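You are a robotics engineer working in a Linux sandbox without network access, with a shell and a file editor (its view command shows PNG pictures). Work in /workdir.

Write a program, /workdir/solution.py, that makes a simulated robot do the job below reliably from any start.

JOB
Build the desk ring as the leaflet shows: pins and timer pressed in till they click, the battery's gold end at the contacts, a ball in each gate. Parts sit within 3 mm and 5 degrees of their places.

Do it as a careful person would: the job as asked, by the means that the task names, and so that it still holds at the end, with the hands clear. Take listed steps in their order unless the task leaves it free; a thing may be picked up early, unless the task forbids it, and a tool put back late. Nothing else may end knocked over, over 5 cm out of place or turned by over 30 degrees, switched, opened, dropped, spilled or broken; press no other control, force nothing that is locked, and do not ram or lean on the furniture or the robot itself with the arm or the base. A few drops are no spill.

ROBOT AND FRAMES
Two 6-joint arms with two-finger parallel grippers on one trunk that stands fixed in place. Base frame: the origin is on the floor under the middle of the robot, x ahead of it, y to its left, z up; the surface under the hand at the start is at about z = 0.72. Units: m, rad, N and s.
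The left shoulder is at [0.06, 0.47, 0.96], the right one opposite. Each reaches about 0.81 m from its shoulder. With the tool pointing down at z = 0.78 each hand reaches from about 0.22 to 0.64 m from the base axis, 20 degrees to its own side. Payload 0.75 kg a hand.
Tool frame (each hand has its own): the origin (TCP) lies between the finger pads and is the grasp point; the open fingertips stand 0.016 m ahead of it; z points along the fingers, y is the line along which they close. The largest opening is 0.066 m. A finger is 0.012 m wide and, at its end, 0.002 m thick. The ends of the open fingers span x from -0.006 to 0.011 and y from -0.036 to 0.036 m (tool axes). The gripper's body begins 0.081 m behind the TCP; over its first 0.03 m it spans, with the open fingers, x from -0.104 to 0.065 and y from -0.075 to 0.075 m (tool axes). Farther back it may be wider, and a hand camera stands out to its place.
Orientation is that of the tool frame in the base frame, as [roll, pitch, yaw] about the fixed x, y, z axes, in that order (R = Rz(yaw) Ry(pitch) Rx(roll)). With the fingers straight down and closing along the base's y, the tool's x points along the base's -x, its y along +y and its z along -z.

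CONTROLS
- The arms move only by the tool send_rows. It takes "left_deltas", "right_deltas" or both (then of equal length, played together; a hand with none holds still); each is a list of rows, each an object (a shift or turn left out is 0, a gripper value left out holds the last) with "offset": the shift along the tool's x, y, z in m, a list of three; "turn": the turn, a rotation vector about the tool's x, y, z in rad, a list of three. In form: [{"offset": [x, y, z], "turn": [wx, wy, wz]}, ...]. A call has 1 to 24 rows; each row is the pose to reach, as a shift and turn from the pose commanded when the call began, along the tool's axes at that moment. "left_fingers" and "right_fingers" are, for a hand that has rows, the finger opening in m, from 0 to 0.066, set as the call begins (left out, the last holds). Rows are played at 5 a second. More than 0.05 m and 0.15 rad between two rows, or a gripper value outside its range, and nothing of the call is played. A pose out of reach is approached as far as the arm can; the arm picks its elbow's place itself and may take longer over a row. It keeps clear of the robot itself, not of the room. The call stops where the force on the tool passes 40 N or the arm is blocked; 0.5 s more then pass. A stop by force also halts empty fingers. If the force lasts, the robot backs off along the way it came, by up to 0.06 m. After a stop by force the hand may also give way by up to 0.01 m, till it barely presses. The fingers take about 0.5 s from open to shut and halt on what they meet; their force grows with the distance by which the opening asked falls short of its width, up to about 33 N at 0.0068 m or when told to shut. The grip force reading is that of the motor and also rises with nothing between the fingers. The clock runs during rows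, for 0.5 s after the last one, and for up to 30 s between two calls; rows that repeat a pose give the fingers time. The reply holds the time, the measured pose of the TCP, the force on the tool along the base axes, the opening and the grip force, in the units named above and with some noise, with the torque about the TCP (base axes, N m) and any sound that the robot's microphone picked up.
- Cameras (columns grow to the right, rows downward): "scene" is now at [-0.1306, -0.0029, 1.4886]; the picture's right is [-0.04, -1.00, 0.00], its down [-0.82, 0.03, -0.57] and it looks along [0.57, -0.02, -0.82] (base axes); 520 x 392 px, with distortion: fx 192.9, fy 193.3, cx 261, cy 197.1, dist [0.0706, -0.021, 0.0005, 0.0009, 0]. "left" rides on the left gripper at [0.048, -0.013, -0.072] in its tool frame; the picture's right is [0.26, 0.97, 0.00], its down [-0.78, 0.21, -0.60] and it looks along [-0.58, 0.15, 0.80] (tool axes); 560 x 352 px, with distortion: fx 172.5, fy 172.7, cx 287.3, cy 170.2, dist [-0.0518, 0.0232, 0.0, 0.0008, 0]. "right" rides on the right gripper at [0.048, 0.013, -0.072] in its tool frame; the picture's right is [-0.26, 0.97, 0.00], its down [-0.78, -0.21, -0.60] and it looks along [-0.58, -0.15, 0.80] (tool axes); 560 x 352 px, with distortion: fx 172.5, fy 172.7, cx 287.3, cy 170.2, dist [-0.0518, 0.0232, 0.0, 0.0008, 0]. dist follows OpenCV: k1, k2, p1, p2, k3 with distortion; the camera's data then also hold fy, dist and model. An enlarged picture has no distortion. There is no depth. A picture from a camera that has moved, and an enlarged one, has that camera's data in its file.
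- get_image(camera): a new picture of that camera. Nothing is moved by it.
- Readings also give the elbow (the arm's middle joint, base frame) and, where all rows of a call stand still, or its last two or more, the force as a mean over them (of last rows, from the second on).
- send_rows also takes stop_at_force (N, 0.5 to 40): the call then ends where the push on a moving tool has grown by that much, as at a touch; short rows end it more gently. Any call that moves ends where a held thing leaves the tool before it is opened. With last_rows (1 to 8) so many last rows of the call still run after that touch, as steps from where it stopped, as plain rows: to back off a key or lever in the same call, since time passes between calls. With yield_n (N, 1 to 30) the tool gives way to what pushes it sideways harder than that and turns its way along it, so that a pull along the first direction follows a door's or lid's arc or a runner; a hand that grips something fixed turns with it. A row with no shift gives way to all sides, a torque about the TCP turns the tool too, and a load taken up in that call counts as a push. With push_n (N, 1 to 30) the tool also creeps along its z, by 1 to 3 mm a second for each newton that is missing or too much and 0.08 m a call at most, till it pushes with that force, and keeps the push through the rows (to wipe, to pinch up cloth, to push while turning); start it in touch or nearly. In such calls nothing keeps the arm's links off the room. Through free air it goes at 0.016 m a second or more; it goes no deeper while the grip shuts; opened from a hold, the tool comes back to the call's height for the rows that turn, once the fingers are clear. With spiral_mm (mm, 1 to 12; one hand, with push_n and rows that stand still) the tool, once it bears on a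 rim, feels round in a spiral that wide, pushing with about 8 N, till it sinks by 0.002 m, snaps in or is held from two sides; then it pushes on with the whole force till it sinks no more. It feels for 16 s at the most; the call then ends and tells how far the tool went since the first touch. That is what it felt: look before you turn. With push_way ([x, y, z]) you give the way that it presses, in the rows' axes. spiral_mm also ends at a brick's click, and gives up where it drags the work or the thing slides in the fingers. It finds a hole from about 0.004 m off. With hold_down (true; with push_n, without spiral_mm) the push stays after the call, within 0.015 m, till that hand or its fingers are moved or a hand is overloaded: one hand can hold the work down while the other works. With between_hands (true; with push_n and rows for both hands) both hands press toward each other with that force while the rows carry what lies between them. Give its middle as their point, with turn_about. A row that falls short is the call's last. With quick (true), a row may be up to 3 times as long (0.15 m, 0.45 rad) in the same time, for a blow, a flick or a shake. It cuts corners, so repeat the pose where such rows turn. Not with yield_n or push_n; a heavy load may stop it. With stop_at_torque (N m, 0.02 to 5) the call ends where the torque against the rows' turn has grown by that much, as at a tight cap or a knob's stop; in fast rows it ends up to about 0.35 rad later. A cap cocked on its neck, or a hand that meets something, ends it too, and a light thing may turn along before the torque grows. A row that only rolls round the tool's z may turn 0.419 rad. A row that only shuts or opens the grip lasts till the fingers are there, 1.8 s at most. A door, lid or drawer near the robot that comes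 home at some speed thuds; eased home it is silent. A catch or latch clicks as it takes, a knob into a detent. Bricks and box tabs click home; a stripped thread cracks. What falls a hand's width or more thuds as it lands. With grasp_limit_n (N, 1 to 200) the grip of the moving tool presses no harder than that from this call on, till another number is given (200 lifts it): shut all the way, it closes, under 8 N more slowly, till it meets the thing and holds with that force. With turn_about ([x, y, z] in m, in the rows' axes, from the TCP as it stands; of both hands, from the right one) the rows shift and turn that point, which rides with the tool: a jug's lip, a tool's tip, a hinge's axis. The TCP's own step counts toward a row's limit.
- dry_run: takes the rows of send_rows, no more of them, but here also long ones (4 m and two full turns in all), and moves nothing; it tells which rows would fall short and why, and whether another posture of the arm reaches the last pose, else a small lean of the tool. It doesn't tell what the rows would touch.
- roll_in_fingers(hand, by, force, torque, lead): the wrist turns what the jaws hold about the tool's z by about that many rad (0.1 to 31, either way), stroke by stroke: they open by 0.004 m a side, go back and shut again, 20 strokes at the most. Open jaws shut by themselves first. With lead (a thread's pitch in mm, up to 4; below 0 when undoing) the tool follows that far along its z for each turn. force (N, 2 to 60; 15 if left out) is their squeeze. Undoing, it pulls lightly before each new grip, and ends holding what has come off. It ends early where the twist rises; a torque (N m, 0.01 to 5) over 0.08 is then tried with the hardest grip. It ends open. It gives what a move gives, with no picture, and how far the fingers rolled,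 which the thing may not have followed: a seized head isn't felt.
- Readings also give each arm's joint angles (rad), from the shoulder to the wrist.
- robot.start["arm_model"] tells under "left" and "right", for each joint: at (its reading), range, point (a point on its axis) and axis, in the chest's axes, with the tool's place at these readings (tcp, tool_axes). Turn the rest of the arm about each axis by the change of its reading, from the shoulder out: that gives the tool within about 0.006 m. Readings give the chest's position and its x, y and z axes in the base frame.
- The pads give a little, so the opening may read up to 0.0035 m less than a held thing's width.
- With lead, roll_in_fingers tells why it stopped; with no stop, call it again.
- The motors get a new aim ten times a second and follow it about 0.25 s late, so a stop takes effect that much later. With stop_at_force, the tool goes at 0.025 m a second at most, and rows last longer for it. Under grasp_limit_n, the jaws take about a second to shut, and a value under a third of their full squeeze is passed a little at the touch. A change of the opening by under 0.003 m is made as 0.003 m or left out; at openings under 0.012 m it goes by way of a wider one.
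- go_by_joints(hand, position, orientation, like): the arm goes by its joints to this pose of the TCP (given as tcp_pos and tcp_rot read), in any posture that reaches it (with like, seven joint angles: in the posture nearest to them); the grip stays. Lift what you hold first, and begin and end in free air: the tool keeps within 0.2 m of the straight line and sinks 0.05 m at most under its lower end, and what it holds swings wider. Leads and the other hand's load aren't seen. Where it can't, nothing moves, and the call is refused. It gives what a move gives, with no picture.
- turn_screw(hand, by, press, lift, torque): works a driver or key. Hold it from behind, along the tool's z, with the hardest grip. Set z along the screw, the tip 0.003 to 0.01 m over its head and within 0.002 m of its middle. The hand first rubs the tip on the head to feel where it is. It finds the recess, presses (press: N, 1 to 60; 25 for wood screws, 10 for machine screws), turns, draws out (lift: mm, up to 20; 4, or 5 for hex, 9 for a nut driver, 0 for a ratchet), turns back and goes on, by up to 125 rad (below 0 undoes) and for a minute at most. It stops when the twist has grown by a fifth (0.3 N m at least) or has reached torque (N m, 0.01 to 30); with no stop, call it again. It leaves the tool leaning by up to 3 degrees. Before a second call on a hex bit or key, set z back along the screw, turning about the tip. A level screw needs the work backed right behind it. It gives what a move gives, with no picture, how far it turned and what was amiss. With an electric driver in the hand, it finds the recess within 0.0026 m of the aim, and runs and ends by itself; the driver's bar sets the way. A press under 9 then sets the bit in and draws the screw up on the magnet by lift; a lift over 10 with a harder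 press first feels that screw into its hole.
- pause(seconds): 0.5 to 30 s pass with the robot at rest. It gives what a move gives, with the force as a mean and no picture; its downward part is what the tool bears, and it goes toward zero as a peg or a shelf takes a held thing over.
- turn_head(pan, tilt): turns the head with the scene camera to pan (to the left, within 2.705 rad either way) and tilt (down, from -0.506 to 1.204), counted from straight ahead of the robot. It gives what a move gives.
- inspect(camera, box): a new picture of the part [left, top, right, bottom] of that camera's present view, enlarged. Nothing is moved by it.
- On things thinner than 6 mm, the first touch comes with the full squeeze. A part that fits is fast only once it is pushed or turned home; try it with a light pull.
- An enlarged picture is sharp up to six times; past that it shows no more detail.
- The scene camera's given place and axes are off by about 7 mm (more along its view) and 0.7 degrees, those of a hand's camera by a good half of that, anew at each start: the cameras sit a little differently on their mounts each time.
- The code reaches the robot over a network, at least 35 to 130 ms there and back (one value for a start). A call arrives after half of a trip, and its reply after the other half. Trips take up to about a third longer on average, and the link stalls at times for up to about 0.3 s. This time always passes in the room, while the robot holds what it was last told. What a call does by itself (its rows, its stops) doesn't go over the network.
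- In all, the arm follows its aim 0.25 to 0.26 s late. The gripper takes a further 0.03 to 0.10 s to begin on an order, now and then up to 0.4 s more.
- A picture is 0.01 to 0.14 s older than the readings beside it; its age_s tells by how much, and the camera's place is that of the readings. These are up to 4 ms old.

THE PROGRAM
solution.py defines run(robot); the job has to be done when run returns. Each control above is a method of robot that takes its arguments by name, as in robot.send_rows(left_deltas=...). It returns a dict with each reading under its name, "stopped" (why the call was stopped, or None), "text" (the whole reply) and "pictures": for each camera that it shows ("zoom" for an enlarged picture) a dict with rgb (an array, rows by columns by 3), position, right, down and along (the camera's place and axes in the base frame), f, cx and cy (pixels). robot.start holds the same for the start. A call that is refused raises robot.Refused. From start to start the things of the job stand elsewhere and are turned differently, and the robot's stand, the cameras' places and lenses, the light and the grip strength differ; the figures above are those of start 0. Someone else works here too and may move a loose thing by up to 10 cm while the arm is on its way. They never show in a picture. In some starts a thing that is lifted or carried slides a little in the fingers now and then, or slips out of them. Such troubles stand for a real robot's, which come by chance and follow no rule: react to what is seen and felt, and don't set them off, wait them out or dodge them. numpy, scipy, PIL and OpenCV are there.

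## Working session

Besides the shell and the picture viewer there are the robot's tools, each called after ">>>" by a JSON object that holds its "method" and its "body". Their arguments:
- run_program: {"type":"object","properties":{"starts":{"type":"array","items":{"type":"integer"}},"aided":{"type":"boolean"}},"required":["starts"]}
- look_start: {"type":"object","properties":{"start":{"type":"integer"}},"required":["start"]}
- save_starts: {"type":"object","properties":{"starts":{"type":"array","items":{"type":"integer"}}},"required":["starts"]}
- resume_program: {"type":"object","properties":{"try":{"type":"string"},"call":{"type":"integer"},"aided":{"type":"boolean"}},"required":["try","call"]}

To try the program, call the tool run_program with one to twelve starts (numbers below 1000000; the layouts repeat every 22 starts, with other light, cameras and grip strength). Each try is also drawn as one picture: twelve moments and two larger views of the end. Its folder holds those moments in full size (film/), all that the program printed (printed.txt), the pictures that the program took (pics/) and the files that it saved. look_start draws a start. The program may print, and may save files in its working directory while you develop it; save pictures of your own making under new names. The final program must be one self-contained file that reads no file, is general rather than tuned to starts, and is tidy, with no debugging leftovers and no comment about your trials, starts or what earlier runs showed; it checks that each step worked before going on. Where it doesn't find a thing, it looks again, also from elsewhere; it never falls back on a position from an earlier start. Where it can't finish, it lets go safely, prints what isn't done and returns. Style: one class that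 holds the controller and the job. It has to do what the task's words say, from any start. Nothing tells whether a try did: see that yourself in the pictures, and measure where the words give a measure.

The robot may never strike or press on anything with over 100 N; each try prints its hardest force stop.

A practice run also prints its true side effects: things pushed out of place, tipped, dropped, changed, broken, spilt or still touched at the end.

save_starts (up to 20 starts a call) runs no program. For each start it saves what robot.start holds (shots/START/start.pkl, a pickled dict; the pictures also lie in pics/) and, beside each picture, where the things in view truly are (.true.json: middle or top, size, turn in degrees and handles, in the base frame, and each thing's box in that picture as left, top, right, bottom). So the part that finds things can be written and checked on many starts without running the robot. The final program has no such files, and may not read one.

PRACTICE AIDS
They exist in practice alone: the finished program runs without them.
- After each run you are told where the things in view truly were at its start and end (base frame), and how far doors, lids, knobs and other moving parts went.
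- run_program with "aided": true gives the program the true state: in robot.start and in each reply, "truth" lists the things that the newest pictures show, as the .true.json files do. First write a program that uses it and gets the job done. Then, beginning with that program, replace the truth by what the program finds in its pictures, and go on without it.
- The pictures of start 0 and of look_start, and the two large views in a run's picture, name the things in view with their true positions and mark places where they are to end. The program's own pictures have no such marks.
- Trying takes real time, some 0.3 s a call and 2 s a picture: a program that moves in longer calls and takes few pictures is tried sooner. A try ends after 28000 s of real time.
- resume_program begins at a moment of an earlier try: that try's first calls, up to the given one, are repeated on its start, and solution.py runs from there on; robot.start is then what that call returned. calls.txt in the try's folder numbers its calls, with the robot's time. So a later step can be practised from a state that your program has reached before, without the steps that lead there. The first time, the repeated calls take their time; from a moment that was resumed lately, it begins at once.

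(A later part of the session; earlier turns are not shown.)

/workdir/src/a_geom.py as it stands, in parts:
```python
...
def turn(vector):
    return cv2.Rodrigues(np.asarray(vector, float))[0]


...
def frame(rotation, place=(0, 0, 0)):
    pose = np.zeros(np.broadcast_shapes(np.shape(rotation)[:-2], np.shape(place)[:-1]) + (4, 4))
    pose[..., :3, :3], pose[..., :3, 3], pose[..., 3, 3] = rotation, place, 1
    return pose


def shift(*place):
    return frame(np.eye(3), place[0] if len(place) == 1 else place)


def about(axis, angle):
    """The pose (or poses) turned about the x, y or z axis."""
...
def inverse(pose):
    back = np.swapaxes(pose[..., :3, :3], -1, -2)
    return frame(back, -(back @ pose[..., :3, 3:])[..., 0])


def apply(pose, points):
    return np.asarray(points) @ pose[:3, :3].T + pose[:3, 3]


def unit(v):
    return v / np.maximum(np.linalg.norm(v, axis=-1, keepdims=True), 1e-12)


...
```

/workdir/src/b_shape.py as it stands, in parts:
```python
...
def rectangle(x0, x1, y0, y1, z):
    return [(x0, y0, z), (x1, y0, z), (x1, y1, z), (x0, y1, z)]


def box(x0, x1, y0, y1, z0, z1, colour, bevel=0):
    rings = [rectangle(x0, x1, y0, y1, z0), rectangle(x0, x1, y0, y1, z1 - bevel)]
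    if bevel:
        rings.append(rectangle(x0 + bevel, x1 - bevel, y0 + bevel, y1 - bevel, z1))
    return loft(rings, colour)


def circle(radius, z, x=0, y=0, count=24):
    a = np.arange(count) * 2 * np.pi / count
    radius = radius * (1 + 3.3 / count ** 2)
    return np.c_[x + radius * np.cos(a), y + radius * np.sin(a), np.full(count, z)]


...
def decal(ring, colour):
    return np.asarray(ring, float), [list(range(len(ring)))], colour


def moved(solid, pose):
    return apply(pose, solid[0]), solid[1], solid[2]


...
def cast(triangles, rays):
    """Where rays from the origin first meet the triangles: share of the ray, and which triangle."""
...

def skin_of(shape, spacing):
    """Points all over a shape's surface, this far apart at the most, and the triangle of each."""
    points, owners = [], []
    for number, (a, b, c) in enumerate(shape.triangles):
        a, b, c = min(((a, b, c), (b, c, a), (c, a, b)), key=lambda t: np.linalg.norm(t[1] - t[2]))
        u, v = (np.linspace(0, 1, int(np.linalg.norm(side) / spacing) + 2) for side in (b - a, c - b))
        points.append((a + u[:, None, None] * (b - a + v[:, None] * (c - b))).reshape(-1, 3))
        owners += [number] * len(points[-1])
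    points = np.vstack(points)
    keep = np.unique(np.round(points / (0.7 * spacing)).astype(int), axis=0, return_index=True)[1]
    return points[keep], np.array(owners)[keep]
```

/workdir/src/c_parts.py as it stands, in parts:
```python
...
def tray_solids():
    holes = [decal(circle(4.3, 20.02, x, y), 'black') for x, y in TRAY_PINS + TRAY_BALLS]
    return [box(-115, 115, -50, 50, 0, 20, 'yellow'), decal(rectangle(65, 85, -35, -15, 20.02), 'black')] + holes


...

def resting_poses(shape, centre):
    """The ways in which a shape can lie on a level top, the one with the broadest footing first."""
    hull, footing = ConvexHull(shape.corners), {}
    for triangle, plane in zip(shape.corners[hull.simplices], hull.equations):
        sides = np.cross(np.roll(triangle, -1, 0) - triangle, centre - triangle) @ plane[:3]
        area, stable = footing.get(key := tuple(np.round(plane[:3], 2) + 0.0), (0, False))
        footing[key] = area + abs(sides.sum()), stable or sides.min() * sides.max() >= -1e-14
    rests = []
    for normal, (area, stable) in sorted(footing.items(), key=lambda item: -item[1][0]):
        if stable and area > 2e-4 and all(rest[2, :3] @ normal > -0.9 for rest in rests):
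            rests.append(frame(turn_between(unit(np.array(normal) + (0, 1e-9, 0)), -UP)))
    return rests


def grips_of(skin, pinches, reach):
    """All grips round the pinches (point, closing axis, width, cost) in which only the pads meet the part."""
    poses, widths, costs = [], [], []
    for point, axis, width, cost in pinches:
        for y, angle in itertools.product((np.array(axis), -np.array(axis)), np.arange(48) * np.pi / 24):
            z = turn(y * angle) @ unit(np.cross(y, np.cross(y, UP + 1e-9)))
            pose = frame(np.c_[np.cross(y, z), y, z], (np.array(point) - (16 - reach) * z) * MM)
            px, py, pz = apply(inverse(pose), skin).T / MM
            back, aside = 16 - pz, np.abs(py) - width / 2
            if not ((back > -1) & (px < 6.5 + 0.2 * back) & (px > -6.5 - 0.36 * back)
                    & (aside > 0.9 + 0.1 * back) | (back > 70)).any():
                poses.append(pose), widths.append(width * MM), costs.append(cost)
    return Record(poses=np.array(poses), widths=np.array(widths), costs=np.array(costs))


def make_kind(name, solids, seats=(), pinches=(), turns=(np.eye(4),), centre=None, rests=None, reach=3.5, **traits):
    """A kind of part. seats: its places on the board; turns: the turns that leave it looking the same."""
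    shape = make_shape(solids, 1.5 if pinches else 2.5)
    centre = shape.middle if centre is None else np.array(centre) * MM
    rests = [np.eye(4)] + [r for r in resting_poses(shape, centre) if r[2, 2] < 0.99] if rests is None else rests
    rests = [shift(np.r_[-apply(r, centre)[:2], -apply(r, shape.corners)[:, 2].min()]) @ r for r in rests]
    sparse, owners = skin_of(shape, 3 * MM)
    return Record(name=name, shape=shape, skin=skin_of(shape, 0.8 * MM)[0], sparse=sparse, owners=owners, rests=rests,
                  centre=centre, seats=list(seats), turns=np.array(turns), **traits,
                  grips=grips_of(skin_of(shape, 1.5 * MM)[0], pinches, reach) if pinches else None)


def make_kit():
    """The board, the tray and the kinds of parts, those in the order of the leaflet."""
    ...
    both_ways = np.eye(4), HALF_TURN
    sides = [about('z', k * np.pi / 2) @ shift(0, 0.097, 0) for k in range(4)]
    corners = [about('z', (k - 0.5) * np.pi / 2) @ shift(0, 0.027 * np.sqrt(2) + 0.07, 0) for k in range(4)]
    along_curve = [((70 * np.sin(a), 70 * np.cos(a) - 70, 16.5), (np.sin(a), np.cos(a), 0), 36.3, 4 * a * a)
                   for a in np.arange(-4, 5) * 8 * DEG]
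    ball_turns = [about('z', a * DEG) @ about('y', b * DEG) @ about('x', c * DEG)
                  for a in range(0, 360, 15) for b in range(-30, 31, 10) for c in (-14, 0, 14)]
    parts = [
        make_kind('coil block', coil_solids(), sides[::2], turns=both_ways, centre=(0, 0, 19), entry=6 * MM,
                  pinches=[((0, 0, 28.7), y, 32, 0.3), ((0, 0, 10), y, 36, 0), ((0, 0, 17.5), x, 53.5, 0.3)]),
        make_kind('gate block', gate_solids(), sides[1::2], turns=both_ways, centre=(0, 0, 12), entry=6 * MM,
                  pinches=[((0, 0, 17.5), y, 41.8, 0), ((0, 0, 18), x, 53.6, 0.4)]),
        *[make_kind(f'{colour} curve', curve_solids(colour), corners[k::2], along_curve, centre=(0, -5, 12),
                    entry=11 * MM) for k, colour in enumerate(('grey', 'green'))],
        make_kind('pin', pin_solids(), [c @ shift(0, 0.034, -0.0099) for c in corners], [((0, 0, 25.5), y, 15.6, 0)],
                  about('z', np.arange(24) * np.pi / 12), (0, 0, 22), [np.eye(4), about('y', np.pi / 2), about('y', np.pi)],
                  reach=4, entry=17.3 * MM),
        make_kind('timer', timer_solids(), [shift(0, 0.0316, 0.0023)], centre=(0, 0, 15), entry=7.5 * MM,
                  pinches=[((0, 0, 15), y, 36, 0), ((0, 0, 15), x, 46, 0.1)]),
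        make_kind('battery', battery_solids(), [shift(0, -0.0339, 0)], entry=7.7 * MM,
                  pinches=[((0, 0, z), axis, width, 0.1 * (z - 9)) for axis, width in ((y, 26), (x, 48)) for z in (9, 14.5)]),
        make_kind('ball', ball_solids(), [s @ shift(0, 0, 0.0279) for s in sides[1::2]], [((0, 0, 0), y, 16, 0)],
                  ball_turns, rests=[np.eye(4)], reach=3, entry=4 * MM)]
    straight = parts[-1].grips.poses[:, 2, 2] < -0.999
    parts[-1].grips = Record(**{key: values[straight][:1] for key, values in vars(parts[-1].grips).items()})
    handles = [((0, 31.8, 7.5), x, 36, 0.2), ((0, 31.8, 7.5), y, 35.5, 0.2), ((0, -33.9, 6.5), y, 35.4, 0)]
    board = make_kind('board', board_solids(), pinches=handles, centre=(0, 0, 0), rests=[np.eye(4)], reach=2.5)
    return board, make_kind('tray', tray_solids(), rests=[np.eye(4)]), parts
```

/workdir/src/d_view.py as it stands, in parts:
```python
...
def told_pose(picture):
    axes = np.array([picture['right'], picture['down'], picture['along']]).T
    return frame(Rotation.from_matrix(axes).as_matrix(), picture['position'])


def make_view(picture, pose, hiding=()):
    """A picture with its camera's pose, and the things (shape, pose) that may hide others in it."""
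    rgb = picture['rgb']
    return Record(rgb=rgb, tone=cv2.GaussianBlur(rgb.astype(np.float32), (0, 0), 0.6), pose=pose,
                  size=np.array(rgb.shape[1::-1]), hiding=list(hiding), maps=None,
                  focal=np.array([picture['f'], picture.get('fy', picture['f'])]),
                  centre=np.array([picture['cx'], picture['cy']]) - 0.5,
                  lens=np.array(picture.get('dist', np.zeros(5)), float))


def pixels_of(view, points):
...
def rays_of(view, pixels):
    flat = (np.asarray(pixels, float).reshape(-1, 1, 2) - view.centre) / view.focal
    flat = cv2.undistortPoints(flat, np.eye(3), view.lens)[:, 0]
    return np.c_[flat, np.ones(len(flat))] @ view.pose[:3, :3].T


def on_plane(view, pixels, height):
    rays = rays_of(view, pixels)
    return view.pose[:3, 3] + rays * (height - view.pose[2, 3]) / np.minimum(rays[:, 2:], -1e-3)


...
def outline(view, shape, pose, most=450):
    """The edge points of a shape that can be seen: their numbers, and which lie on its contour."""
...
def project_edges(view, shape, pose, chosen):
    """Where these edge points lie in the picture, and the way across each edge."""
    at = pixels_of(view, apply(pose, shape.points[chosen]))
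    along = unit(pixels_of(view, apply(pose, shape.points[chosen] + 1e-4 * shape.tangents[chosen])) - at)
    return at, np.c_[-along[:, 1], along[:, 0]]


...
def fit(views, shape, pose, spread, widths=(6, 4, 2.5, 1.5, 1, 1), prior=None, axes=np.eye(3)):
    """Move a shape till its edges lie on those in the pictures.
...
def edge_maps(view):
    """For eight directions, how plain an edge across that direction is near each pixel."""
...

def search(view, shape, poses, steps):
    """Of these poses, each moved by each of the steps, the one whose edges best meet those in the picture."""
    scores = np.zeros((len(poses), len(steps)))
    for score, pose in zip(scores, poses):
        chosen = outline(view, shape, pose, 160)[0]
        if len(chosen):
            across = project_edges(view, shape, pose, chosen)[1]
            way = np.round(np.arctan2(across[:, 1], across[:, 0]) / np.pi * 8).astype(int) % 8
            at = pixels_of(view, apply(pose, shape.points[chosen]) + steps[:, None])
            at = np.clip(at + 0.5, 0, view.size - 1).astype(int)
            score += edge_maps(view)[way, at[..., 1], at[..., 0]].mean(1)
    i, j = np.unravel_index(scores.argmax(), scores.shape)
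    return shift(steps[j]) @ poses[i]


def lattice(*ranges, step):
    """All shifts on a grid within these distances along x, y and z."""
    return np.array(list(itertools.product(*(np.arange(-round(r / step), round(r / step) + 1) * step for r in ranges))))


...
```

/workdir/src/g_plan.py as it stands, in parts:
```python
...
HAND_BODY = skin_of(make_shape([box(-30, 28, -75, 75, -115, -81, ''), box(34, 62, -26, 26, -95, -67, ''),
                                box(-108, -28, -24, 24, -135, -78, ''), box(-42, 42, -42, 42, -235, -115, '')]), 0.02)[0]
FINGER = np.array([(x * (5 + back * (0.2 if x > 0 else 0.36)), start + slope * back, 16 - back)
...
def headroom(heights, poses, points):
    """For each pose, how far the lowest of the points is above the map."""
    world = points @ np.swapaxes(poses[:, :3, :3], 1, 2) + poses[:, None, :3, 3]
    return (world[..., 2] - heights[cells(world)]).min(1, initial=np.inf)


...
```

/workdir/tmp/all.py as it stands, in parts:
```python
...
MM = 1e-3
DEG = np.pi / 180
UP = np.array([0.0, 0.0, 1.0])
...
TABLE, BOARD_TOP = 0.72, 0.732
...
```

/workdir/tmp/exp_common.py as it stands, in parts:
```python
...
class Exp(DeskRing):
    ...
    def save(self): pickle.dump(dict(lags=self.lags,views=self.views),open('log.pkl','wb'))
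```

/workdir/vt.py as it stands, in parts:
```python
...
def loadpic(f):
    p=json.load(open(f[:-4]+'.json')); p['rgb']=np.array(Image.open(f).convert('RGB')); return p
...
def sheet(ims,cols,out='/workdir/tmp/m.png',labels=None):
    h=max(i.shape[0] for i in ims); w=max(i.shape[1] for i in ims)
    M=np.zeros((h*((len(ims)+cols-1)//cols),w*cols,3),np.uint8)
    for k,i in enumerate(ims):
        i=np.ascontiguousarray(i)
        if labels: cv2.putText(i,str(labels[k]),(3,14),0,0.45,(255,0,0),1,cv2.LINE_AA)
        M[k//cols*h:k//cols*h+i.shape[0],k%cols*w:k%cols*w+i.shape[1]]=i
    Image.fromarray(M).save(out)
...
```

```bash
cd /workdir; cat >> src/d_view.py <<'EOF'


def overhead(views, low, high, scale):
    """Pictures from one place joined into one that looks straight down on this part of the table."""
    eye = views[0].pose[:3, 3]
    size = ((high - low)[::-1] / scale).astype(int)
    whole = Record(pose=frame(np.array([[0, -1, 0], [-1, 0, 0], [0, 0, -1.0]]), eye), size=size, lens=np.zeros(5),
                   focal=np.full(2, (eye[2] - TABLE) / scale), centre=(high - eye[:2])[::-1] / scale,
                   hiding=views[0].hiding, maps=None)
    grid = on_plane(whole, np.indices(size).T, TABLE).reshape(*size[::-1], 3).astype(np.float32)
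    total, weights = 0, 0
    for view in views:
        at = pixels_of(view, grid).astype(np.float32)
        weight = np.minimum(at, view.size - 1 - at).min(-1, keepdims=True).clip(0, 8).astype(np.float32)
        total, weights = total + weight * cv2.remap(view.rgb, at, None, cv2.INTER_CUBIC), weights + weight
    whole.rgb, whole.shown = (total / np.maximum(weights, 1e-6)).round().astype(np.uint8), weights[..., 0] > 0
    whole.tone = cv2.GaussianBlur(whole.rgb.astype(np.float32), (0, 0), 0.6)
    return whole
EOF
cat > tmp/mk_over.py <<'EOF'
exec(open('/workdir/vt.py').read())
import time
D={}
for d in sorted(glob.glob('runs/01[34]_start*')):
    s=int(d.split('start')[1])
    fs=sorted(glob.glob(d+'/pics/*zoom*.png'))
    vs=[make_view(p,told_pose(p)) for p in map(loadpic,fs)]
    t=time.time(); o=overhead(vs,np.array([.2,-.68]),np.array([.95,.68]),.9*MM)
    T=pickle.load(open(d+'/truth.pkl','rb'))
    print(s,len(vs),round(vs[0].focal[0]),np.ptp([v.pose[:3,3] for v in vs],axis=0).max(),round(time.time()-t,1),len(T))
    del o.tone; pickle.dump(dict(view=vars(o),truth=T),open(f'tmp/over{s}.pkl','wb'))
    D[s]=o.rgb
sheet([cv2.resize(D[s],None,fx=.25,fy=.25,interpolation=cv2.INTER_AREA) for s in sorted(D)],4,labels=sorted(D))
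EOF
ls runs/013_start22/pics | head -8; python tmp/mk_over.py
```

```text
000_left.json
000_left.png
000_right.json
000_right.png
000_scene.json
000_scene.png
005_scene.json
005_scene.png
22 9 1131 0.0 1.3 16
23 9 1130 0.0 1.2 17
24 9 1131 0.0 1.2 16
25 9 1137 0.0 1.2 16
26 9 1132 0.0 1.1 16
27 9 1129 0.0 1.2 16
28 9 1135 0.0 1.2 17
29 9 1133 0.0 1.2 16
30 9 1132 0.0 1.2 16
31 9 1136 0.0 1.2 16
32 9 1134 0.0 1.3 16
33 9 1147 0.00010000000000000286 1.2 17
34 9 1138 0.0 1.2 16
35 9 1130 0.0 1.2 17
36 9 1138 0.0 1.2 17
37 9 1126 0.0 1.3 17
38 9 1126 0.0 1.2 16
39 9 1132 0.0 1.2 17
40 9 1131 0.0 1.2 16
41 9 1137 0.0 1.2 16
```

View /workdir/tmp/m.png

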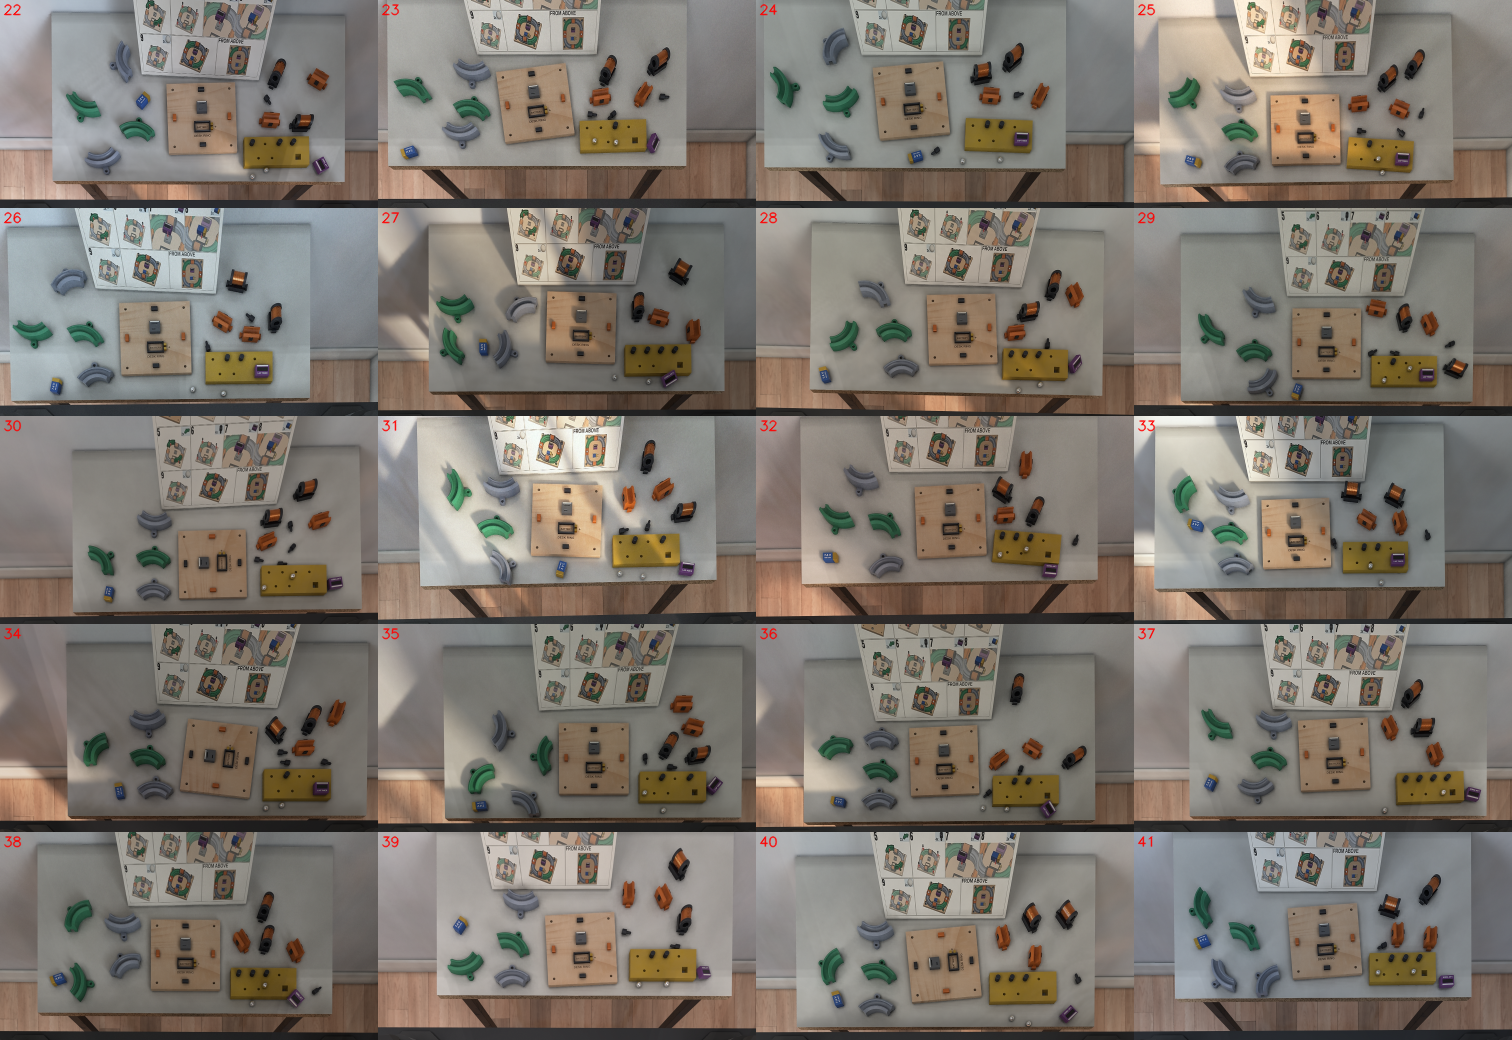

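```bash
cd /workdir; python - <<'EOF'
exec(open('/workdir/vt.py').read())
a=pickle.load(open('tmp/over31.pkl','rb'))['view']['rgb'][60:740,150:1400]
b=pickle.load(open('tmp/over27.pkl','rb'))['view']['rgb'][200:780,170:1420]
Image.fromarray(np.vstack([a,b])).save('tmp/m.png')
EOF
```

```text
(no output)
```

View /workdir/tmp/m.png

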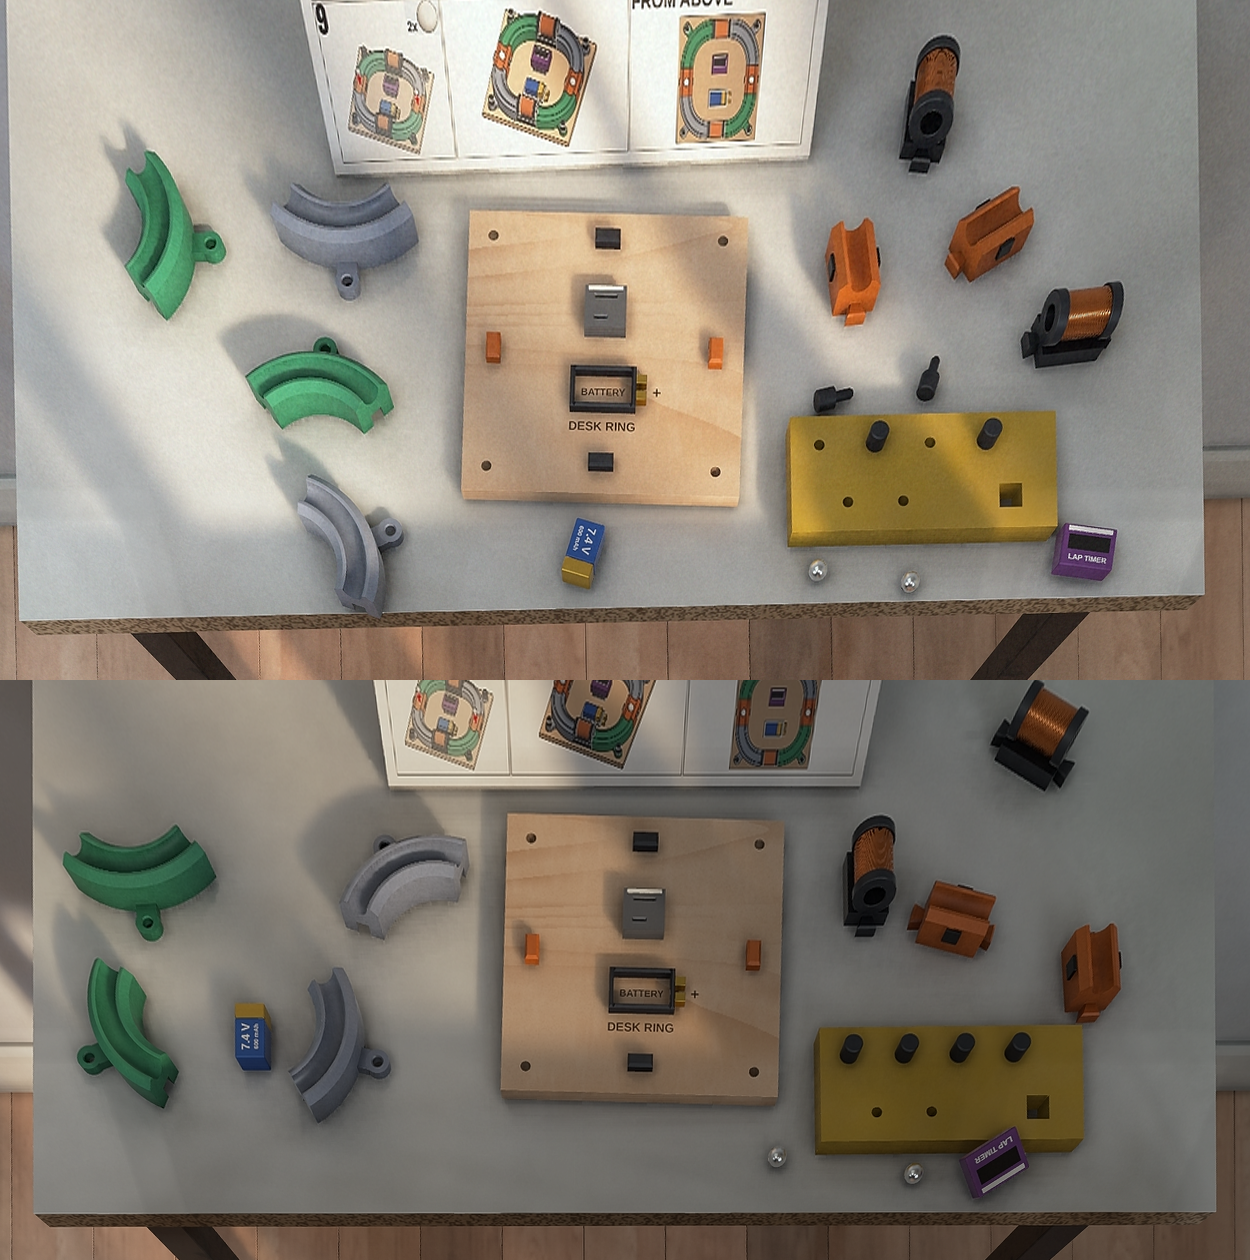

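```bash
cd /workdir; python - <<'EOF'
exec(open('/workdir/vt.py').read())
ims=[]
for s in (22,30,34,38):
    d=glob.glob(f'runs/01[34]_start{s}')[0]
    p=loadpic(sorted(glob.glob(d+'/pics/*scene.png'))[1]); v=make_view(p,told_pose(p))
    c=pixels_of(v,np.array([.75,-.05,.82])).astype(int)
    ims.append(cv2.resize(v.rgb[c[1]-50:c[1]+50,c[0]-80:c[0]+80],None,fx=3.5,fy=3.5,interpolation=cv2.INTER_CUBIC))
for s in (30,38):
    d=glob.glob(f'runs/01[34]_start{s}')[0]
    ims.append(loadpic(sorted(glob.glob(d+'/pics/*right.png'))[1])['rgb'])
sheet(ims,2)
EOF
```

```text
(no output)
```

View /workdir/tmp/m.png

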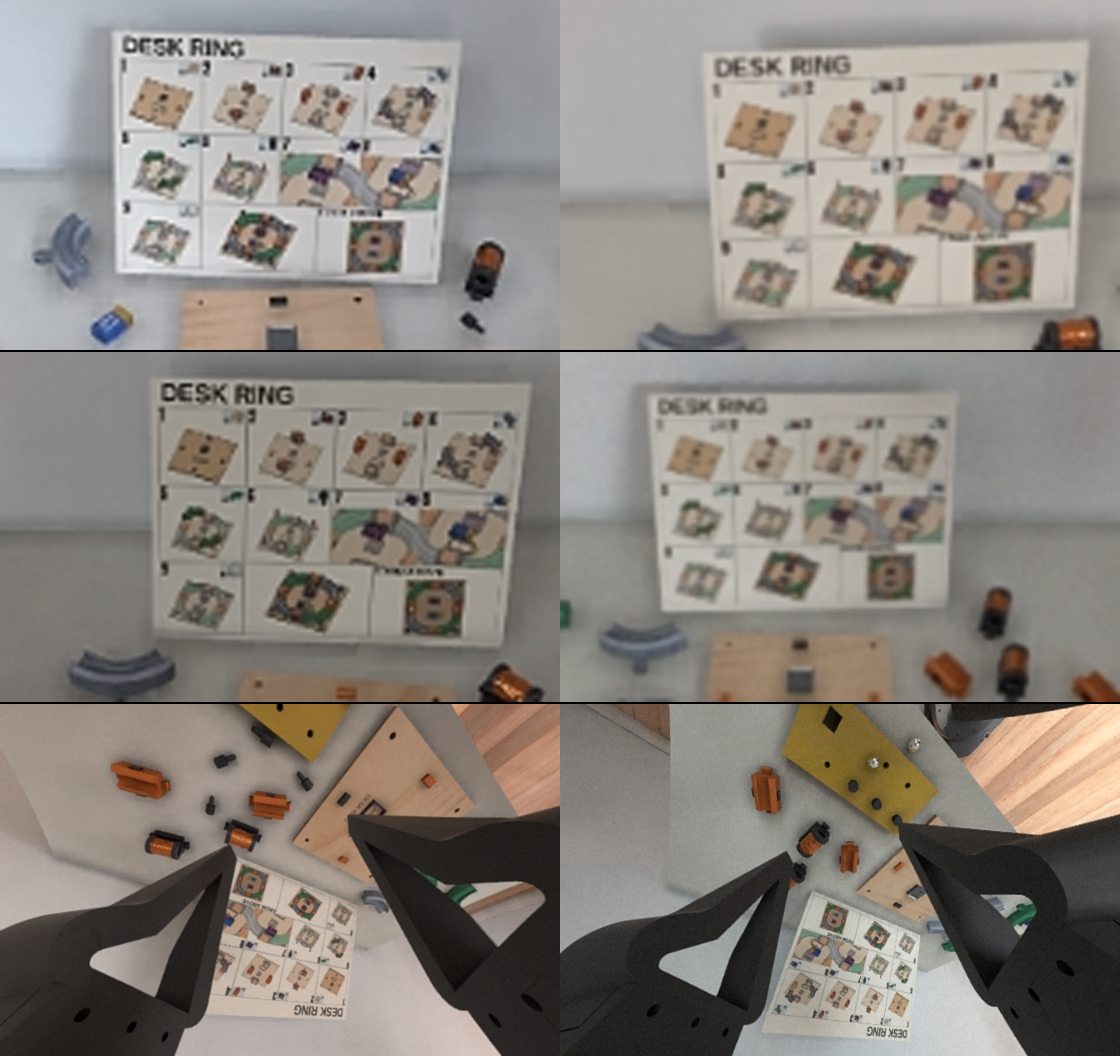

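```bash
cd /workdir; python - <<'EOF'
exec(open('/workdir/vt.py').read())
C={22:[(112,30),(462,42),(438,284),(115,272)],30:[(701-560,52),(1089-560,41),(1074-560,307),(718-560,320)],34:[(150,378-352),(531,384-352),(503,645-352),(153,638-352)],38:[(648-560,393-352),(959-560,392-352),(947-560,606-352),(661-560,611-352)]}
for s,c4 in C.items():
    d=glob.glob(f'runs/01[34]_start{s}')[0]
    p=loadpic(sorted(glob.glob(d+'/pics/*scene.png'))[1]); v=make_view(p,told_pose(p))
    c=pixels_of(v,np.array([.75,-.05,.82])).astype(int)
    px=(np.array(c4)+.5)/3.5-.5+c-(80,50)
    def res(x):
        X=shift(x[0],x[1],TABLE)@about('z',x[2])@about('y',x[3]); W,H=x[4:]
        return (pixels_of(v,apply(X,[(0,W/2,H),(0,-W/2,H),(0,-W/2,0),(0,W/2,0)]))-px).ravel()
    o=least_squares(res,[.7,0,0,.4,.4,.3]); print(s,o.x,o.x[3]/DEG,np.abs(o.fun).max())
EOF
python - <<'EOF'
import pickle
from PIL import Image
import numpy as np
a=pickle.load(open('/workdir/tmp/over30.pkl','rb'))['view']['rgb'][0:400,560:1220]
b=pickle.load(open('/workdir/tmp/over39.pkl','rb'))['view']['rgb'][0:400,360:1020]
Image.fromarray(np.hstack([a,b])).save('/workdir/tmp/m.png')
EOF
```

```text
22 [ 0.6704 -0.0405 -0.0607  0.5335  0.4234  0.3015] 30.56613140812346 0.29892247691661566
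30 [ 0.624  -0.1092  0.0529  0.5347  0.4141  0.2957] 30.6339591715252 0.37805591106456404
34 [ 0.6556 -0.1033 -0.0344  0.5278  0.4343  0.3079] 30.243234144017936 0.18348744467749611
38 [0.6868 0.0057 0.0147 0.5222 0.4259 0.3042] 29.917282040807834 0.32902006528416905
```

```bash
cd /workdir; python - <<'EOF'
import re
s=open('src/d_view.py').read()
old=s[s.index('def search('):s.index('def lattice(')]
new='''def surface(view, shape, pose):
    """Points spread over what a view shows of a shape, and the colour at each."""
    triangles = apply(pose, shape.triangles) - view.pose[:3, 3]
    at = pixels_of(view, apply(pose, shape.corners))
    rays = rays_of(view, at.min(0) + np.ptp(at, axis=0) * (np.indices((12, 12)).T + 0.5) / 12)
    share, hit = cast(triangles, rays)
    met = np.isfinite(share)
    return view.pose[:3, 3] + rays[met] * share[met, None], shape.colours[hit[met]]


def sample(view, maps, layers, points):
    at = np.clip(pixels_of(view, points) + 0.5, 0, view.size - 1).astype(int)
    return maps[layers, at[..., 1], at[..., 0]].mean(-1) if len(layers) else 0.0


def colour_match(view, shape, pose, steps=np.zeros((1, 3))):
    points, colours = surface(view, shape, pose)
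    return sample(view, view.colours, [list(COLOURS).index(c) for c in colours], points + steps[:, None])


def search(view, shape, poses, steps):
    """Of these poses, each moved by each of the steps, the one that best meets the picture's edges and colours."""
    scores = np.zeros((len(poses), len(steps)))
    for score, pose in zip(scores, poses):
        chosen = outline(view, shape, pose, 160)[0]
        across = project_edges(view, shape, pose, chosen)[1]
        ways = np.round(np.arctan2(across[:, 1], across[:, 0]) / np.pi * 8).astype(int) % 8
        score += sample(view, edge_maps(view), ways, apply(pose, shape.points[chosen]) + steps[:, None])
        if view.colours is not None:
            score += 0.5 * colour_match(view, shape, pose, steps)
    i, j = np.unravel_index(scores.argmax(), scores.shape)
    return shift(steps[j]) @ poses[i]


'''
s=s.replace(old,new).replace("hiding=list(hiding), maps=None,","hiding=list(hiding), maps=None, colours=None,")
s=s[:s.index('\n\ndef overhead(')]
open('src/d_view.py','w').write(s)
s=open('src/c_parts.py').read()
s=s.replace('''def resting_poses(''','''def leaflet_solids():
    panels = [decal(rectangle(-6 - 87, -6, y, y + 136, 0.02), 'white') for y in (-204, -68, 68)]
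    return [moved(solid, about('y', 120 * DEG) @ about('x', np.pi)) for solid in [box(-297, 0, -210, 210, -4, 0, 'white')] + panels]


def resting_poses(''')
open('src/c_parts.py','w').write(s)
EOF
cat > src/e_find.py <<'EOF'


# ---------------------------------------------------------------- finding things

COLOURS = {'table': (1, 1, 1), 'white': (1.2, 1.2, 1.2), 'steel': (0.8, 0.8, 0.8), 'slate': (0.6, 0.6, 0.62),
           'grey': (0.72, 0.74, 0.86), 'black': (0.2, 0.2, 0.22), 'wood': (1.15, 0.95, 0.8), 'green': (0.35, 0.8, 0.5),
           'orange': (1, 0.5, 0.2), 'copper': (0.9, 0.48, 0.2), 'yellow': (0.9, 0.75, 0.2), 'gold': (0.8, 0.62, 0.2),
           'blue': (0.3, 0.48, 0.9), 'purple': (0.55, 0.28, 0.6)}
SURVEY_SCALE = 0.9 * MM


def blurred(image, size):
    """A quick blur over about this many metres of an overhead view."""
    shrink = max(1, int(size / SURVEY_SCALE / 3))
    small = cv2.resize(image.astype(np.float32), None, fx=1 / shrink, fy=1 / shrink, interpolation=cv2.INTER_AREA)
    return cv2.resize(cv2.GaussianBlur(small, (0, 0), size / SURVEY_SCALE / shrink), image.shape[1::-1])


def colour_maps(tone, shown):
    """How well each pixel goes with each colour, judged against the bare table near it."""
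    def split(rgb):
        level = rgb.mean(-1, keepdims=True)
        return (rgb - level) / (level + 0.12), np.log(level[..., 0] + 0.05)

    level = tone.mean(2) + 1
    tint = tone / level[..., None]
    plain = shown & (np.ptp(tint, axis=2) < 0.3) & (level > 0.6 * np.percentile(level[shown], 70))
    plain &= np.linalg.norm(tint - np.median(tint[plain], 0), axis=2) < 0.1
    white = (blurred(tone * plain[..., None], 0.04) + 0.02 * np.median(tone[plain], 0)) / (blurred(plain, 0.04) + 0.02)[..., None]
    hue, light = split(tone / white)
    likely = []
    for own_hue, own_light in zip(*split(np.array(list(COLOURS.values()), np.float32))):
        spread = 0.06 + 0.22 * np.linalg.norm(own_hue) + 0.04 * (own_light < -1)
        likely.append(np.exp(-0.5 * (((hue - own_hue) ** 2).sum(2) / spread ** 2 + (light - own_light) ** 2 / 0.2)))
    return np.array([shown * each / (each + 0.5 * likely[0] + 0.1) for each in likely])


def overhead(views, low, high):
    """Pictures from one place joined into one that looks straight down on this part of the table."""
    eye = views[0].pose[:3, 3]
    size = ((high - low)[::-1] / SURVEY_SCALE).astype(int)
    whole = Record(pose=frame(np.array([[0, -1, 0], [-1, 0, 0], [0, 0, -1.0]]), eye), size=size, lens=np.zeros(5),
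                   focal=np.full(2, (eye[2] - TABLE) / SURVEY_SCALE), centre=(high - eye[:2])[::-1] / SURVEY_SCALE,
                   hiding=views[0].hiding, maps=None)
    grid = on_plane(whole, np.indices(size).T, TABLE).reshape(*size[::-1], 3)
    total, weights = np.zeros(grid.shape, np.float32), np.zeros(grid.shape[:2], np.float32)
    for view in views:
        at = pixels_of(view, grid).astype(np.float32)
        weight = np.minimum(at, view.size - 1 - at).min(-1).clip(0, 8).astype(np.float32)
        tile, both = cv2.remap(view.rgb, at, None, cv2.INTER_CUBIC), (weight > 1) & (weights > 1)
        gain = np.median(total[both].sum(1) / weights[both] / (tile[both].sum(1) + 0.1)) if both.sum() > 200 else 1
        total, weights = total + (weight * gain)[..., None] * tile, weights + weight
    whole.shown = weights > 0
    whole.tone = cv2.GaussianBlur(total / np.maximum(weights, 1e-6)[..., None], (0, 0), 0.6)
    whole.colours = colour_maps(whole.tone, whole.shown)
    return whole


def near_edge(view):
    """How far ahead the table begins."""
    columns = pixels_of(view, np.array([(0.4, 0.25, TABLE), (0.4, -0.25, TABLE)]))[:, 0].astype(int)
    bare = (view.colours[0, :, columns[0]:columns[1]] > 0.35).mean(1) > 0.45
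    row = np.flatnonzero(np.convolve(bare, np.ones(15), 'valid') == 15).max() + 14.5
    return on_plane(view, (columns.mean(), row), TABLE)[0, 0]


def cover(view, triangles, margin=0):
    """The pixels on which these triangles lie."""
    mask = np.zeros(view.size[::-1], np.uint8)
    for corners in np.round(pixels_of(view, triangles).clip(-9000, 9000)).astype(np.int32):
        cv2.fillConvexPoly(mask, corners, 1)
    return cv2.dilate(mask, np.ones((2 * margin + 1,) * 2)) > 0


def likely_pixels(view, kind, free, count):
    """The pixels round which the picture has the most of a kind's colour and of edges."""
    size = 0.45 * kind.shape.radius
    colour = view.colours[list(COLOURS).index(kind.colour)]
    interest = blurred(colour * free, size) * blurred(edge_maps(view).mean(0) * free, size)
    for _ in range(count):
        pixel = cv2.minMaxLoc(interest)[3]
        yield pixel
        cv2.circle(interest, pixel, int(1.1 * kind.shape.radius / SURVEY_SCALE), 0, -1)


def settled(view, kind, pose, heights):
    """A part moved along the line of sight till it rests on what is there."""
    sight = apply(pose, kind.centre) - view.pose[:3, 3]
    poses = shift(np.arange(-0.06, 0.06, 0.5 * MM)[:, None] * sight / -sight[2]) @ pose
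    return poses[np.argmax(headroom(heights, poses, kind.sparse) < 0.25 * MM)]


def guess_at(view, kind, pixel, rests, floor):
    """The likeliest of the ways in which a thing can lie at a pixel, fitted to the picture."""
    radius = kind.shape.radius
    poses = []
    for rest in rests:
        height = apply(rest, kind.shape.middle)[2]
        place = on_plane(view, pixel, floor + height)[0] - (0, 0, height)
        for yaw in np.linspace(0, 2 * np.pi, int(np.clip(radius / MM, 24, 120)), endpoint=False):
            pose = shift(place) @ about('z', yaw) @ rest
            if all(np.abs(other @ kind.turns - pose).max((1, 2)).min() > 0.01 for other in poses[:1]) or not poses:
                poses.append(pose)
    start = search(view, kind.shape, poses, lattice(0.3 * radius + 0.003, 0.3 * radius + 0.003, 0, step=0.0015 + radius / 60))
    return fit([view], kind.shape, start, [0.01, 0.01, 0.001, 0.01, 0.01, 0.2], (5, 4, 3, 2, 1.5, 1, 1))
EOF
python - <<'EOF'
s=open('/workdir/src/c_parts.py').read()
s=s[:s.index('def grips_of')]+'''def grips_of(skin, pinches, reach):
    """All grips round the pinches (point, closing axis, width, cost) in which only the pads meet the part."""
    poses, widths, costs = [], [], []
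    for point, axis, width, cost in pinches:
        for y, angle in itertools.product((np.array(axis), -np.array(axis)), np.arange(48) * np.pi / 24):
            z = turn(y * angle) @ unit(np.cross(y, np.cross(y, UP + 1e-9)))
            pose = frame(np.c_[np.cross(y, z), y, z], (np.array(point) - (16 - reach) * z) * MM)
            px, py, pz = apply(inverse(pose), skin).T / MM
            back, aside = 16 - pz, np.abs(py) - width / 2
            if not ((back > -1) & (px < 6.5 + 0.2 * back) & (px > -6.5 - 0.36 * back) & (aside > 0.9 + 0.1 * back)
                    & (aside < 8 + 0.45 * back) | (back > 70) & (np.abs(py) < 75) & (np.abs(px) < 40)).any():
                poses.append(pose), widths.append(width * MM), costs.append(cost)
    return Record(poses=np.array(poses), widths=np.array(widths), costs=np.array(costs))


'''+s[s.index('def make_kind'):]
s=s.replace('''def make_kind(name, solids, seats''','''def make_kind(name, colour, solids, seats''')
s=s.replace('''    sparse, owners = skin_of(shape, 3 * MM)
    return Record(name=name, shape=shape, skin=skin_of(shape, 0.8 * MM)[0], sparse=sparse, owners=owners, rests=rests,
                  centre=centre, seats=list(seats), turns=np.array(turns), **traits,
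                  grips=grips_of(skin_of(shape, 1.5 * MM)[0], pinches, reach) if pinches else None)''','''    return Record(name=name, colour=colour, shape=shape, skin=skin_of(shape, 1.5 * MM), sparse=skin_of(shape, 3 * MM),
                  rests=rests, centre=centre, seats=list(seats), turns=np.array(turns), **traits,
                  grips=grips_of(skin_of(shape, 1.5 * MM), pinches, reach) if pinches else None)''')
for a,b in (("'coil block', coil","'coil block', 'copper', coil"),("'gate block', gate","'gate block', 'orange', gate"),("f'{colour} curve', curve","f'{colour} curve', colour, curve"),("'pin', pin","'pin', 'black', pin"),("'timer', timer","'timer', 'purple', timer"),("'battery', battery","'battery', 'blue', battery"),("'ball', ball","'ball', 'steel', ball"),("'board', board","'board', 'wood', board")):
    assert a in s; s=s.replace(a,b)
s=s.replace("return board, make_kind('tray', tray_solids(), rests=[np.eye(4)]), parts","""tray = make_kind('tray', 'yellow', tray_solids(), rests=[np.eye(4)])
    return board, tray, make_kind('leaflet', 'white', leaflet_solids(), rests=[np.eye(4)]), parts""")
open('/workdir/src/c_parts.py','w').write(s)
s=open('/workdir/src/b_shape.py').read()
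s=s[:s.index('\n\n\n\ndef skin_of')]+'''


def skin_of(shape, spacing):
    """Points all over a shape's surface, about this far apart."""
    points = []
    for a, b, c in shape.triangles:
        a, b, c = min(((a, b, c), (b, c, a), (c, a, b)), key=lambda t: np.linalg.norm(t[1] - t[2]))
        u, v = (np.linspace(0, 1, int(np.linalg.norm(side) / spacing) + 2) for side in (b - a, c - b))
        points.append((a + u[:, None, None] * (b - a + v[:, None] * (c - b))).reshape(-1, 3))
    points = np.vstack(points)
    return points[np.unique(np.round(points / (0.7 * spacing)) @ (1e8, 1e4, 1), return_index=True)[1]]
'''
open('/workdir/src/b_shape.py','w').write(s)
s=open('/workdir/src/g_plan.py').read()
s=s.replace("box(-42, 42, -42, 42, -235, -115, '')]), 0.02)[0]","box(-42, 42, -42, 42, -235, -115, '')]), 0.02)")
open('/workdir/src/g_plan.py','w').write(s)
EOF
cat > tmp/mk_over.py <<'EOF'
exec(open('/workdir/vt.py').read())
import time
def load_over(s):
    d=glob.glob(f'/workdir/runs/01[34]_start{s}')[0]
    vs=[make_view(p,told_pose(p)) for p in map(loadpic,sorted(glob.glob(d+'/pics/*zoom*.png')))]
    o=overhead(vs,np.array([.2,-.68]),np.array([.95,.68])); o.rgb=o.tone.clip(0,255).astype(np.uint8)
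    return o,pickle.load(open(d+'/truth.pkl','rb'))
if __name__=='__main__':
    t=time.time(); board,tray,leaf,parts=make_kit(); print(time.time()-t,[(k.name,len(k.grips.costs),len(k.skin),len(k.rests)) for k in [board]+parts])
    ims=[]
    for s in (31,27):
        t=time.time(); o,T=load_over(s); print(time.time()-t,near_edge(o))
        C=dict(zip(COLOURS,o.colours))
        for trio in (('orange','green','grey'),('wood','yellow','black'),('purple','table','blue')):
            ims.append(cv2.resize((np.dstack([C[c] for c in trio])*255).astype(np.uint8),None,fx=.33,fy=.33,interpolation=cv2.INTER_AREA))
    sheet(ims,3)
EOF
python tmp/mk_over.py
```

```text
1.7488491535186768 [('board', 88, 95890, 1), ('coil block', 206, 11439, 6), ('gate block', 114, 7392, 8), ('grey curve', 273, 12611, 5), ('green curve', 273, 12611, 5), ('pin', 96, 1151, 3), ('timer', 192, 3912, 8), ('battery', 384, 3374, 6), ('ball', 1, 722, 1)]
2.617340087890625 0.2007499999999999
2.388188362121582 0.29074999999999995
```

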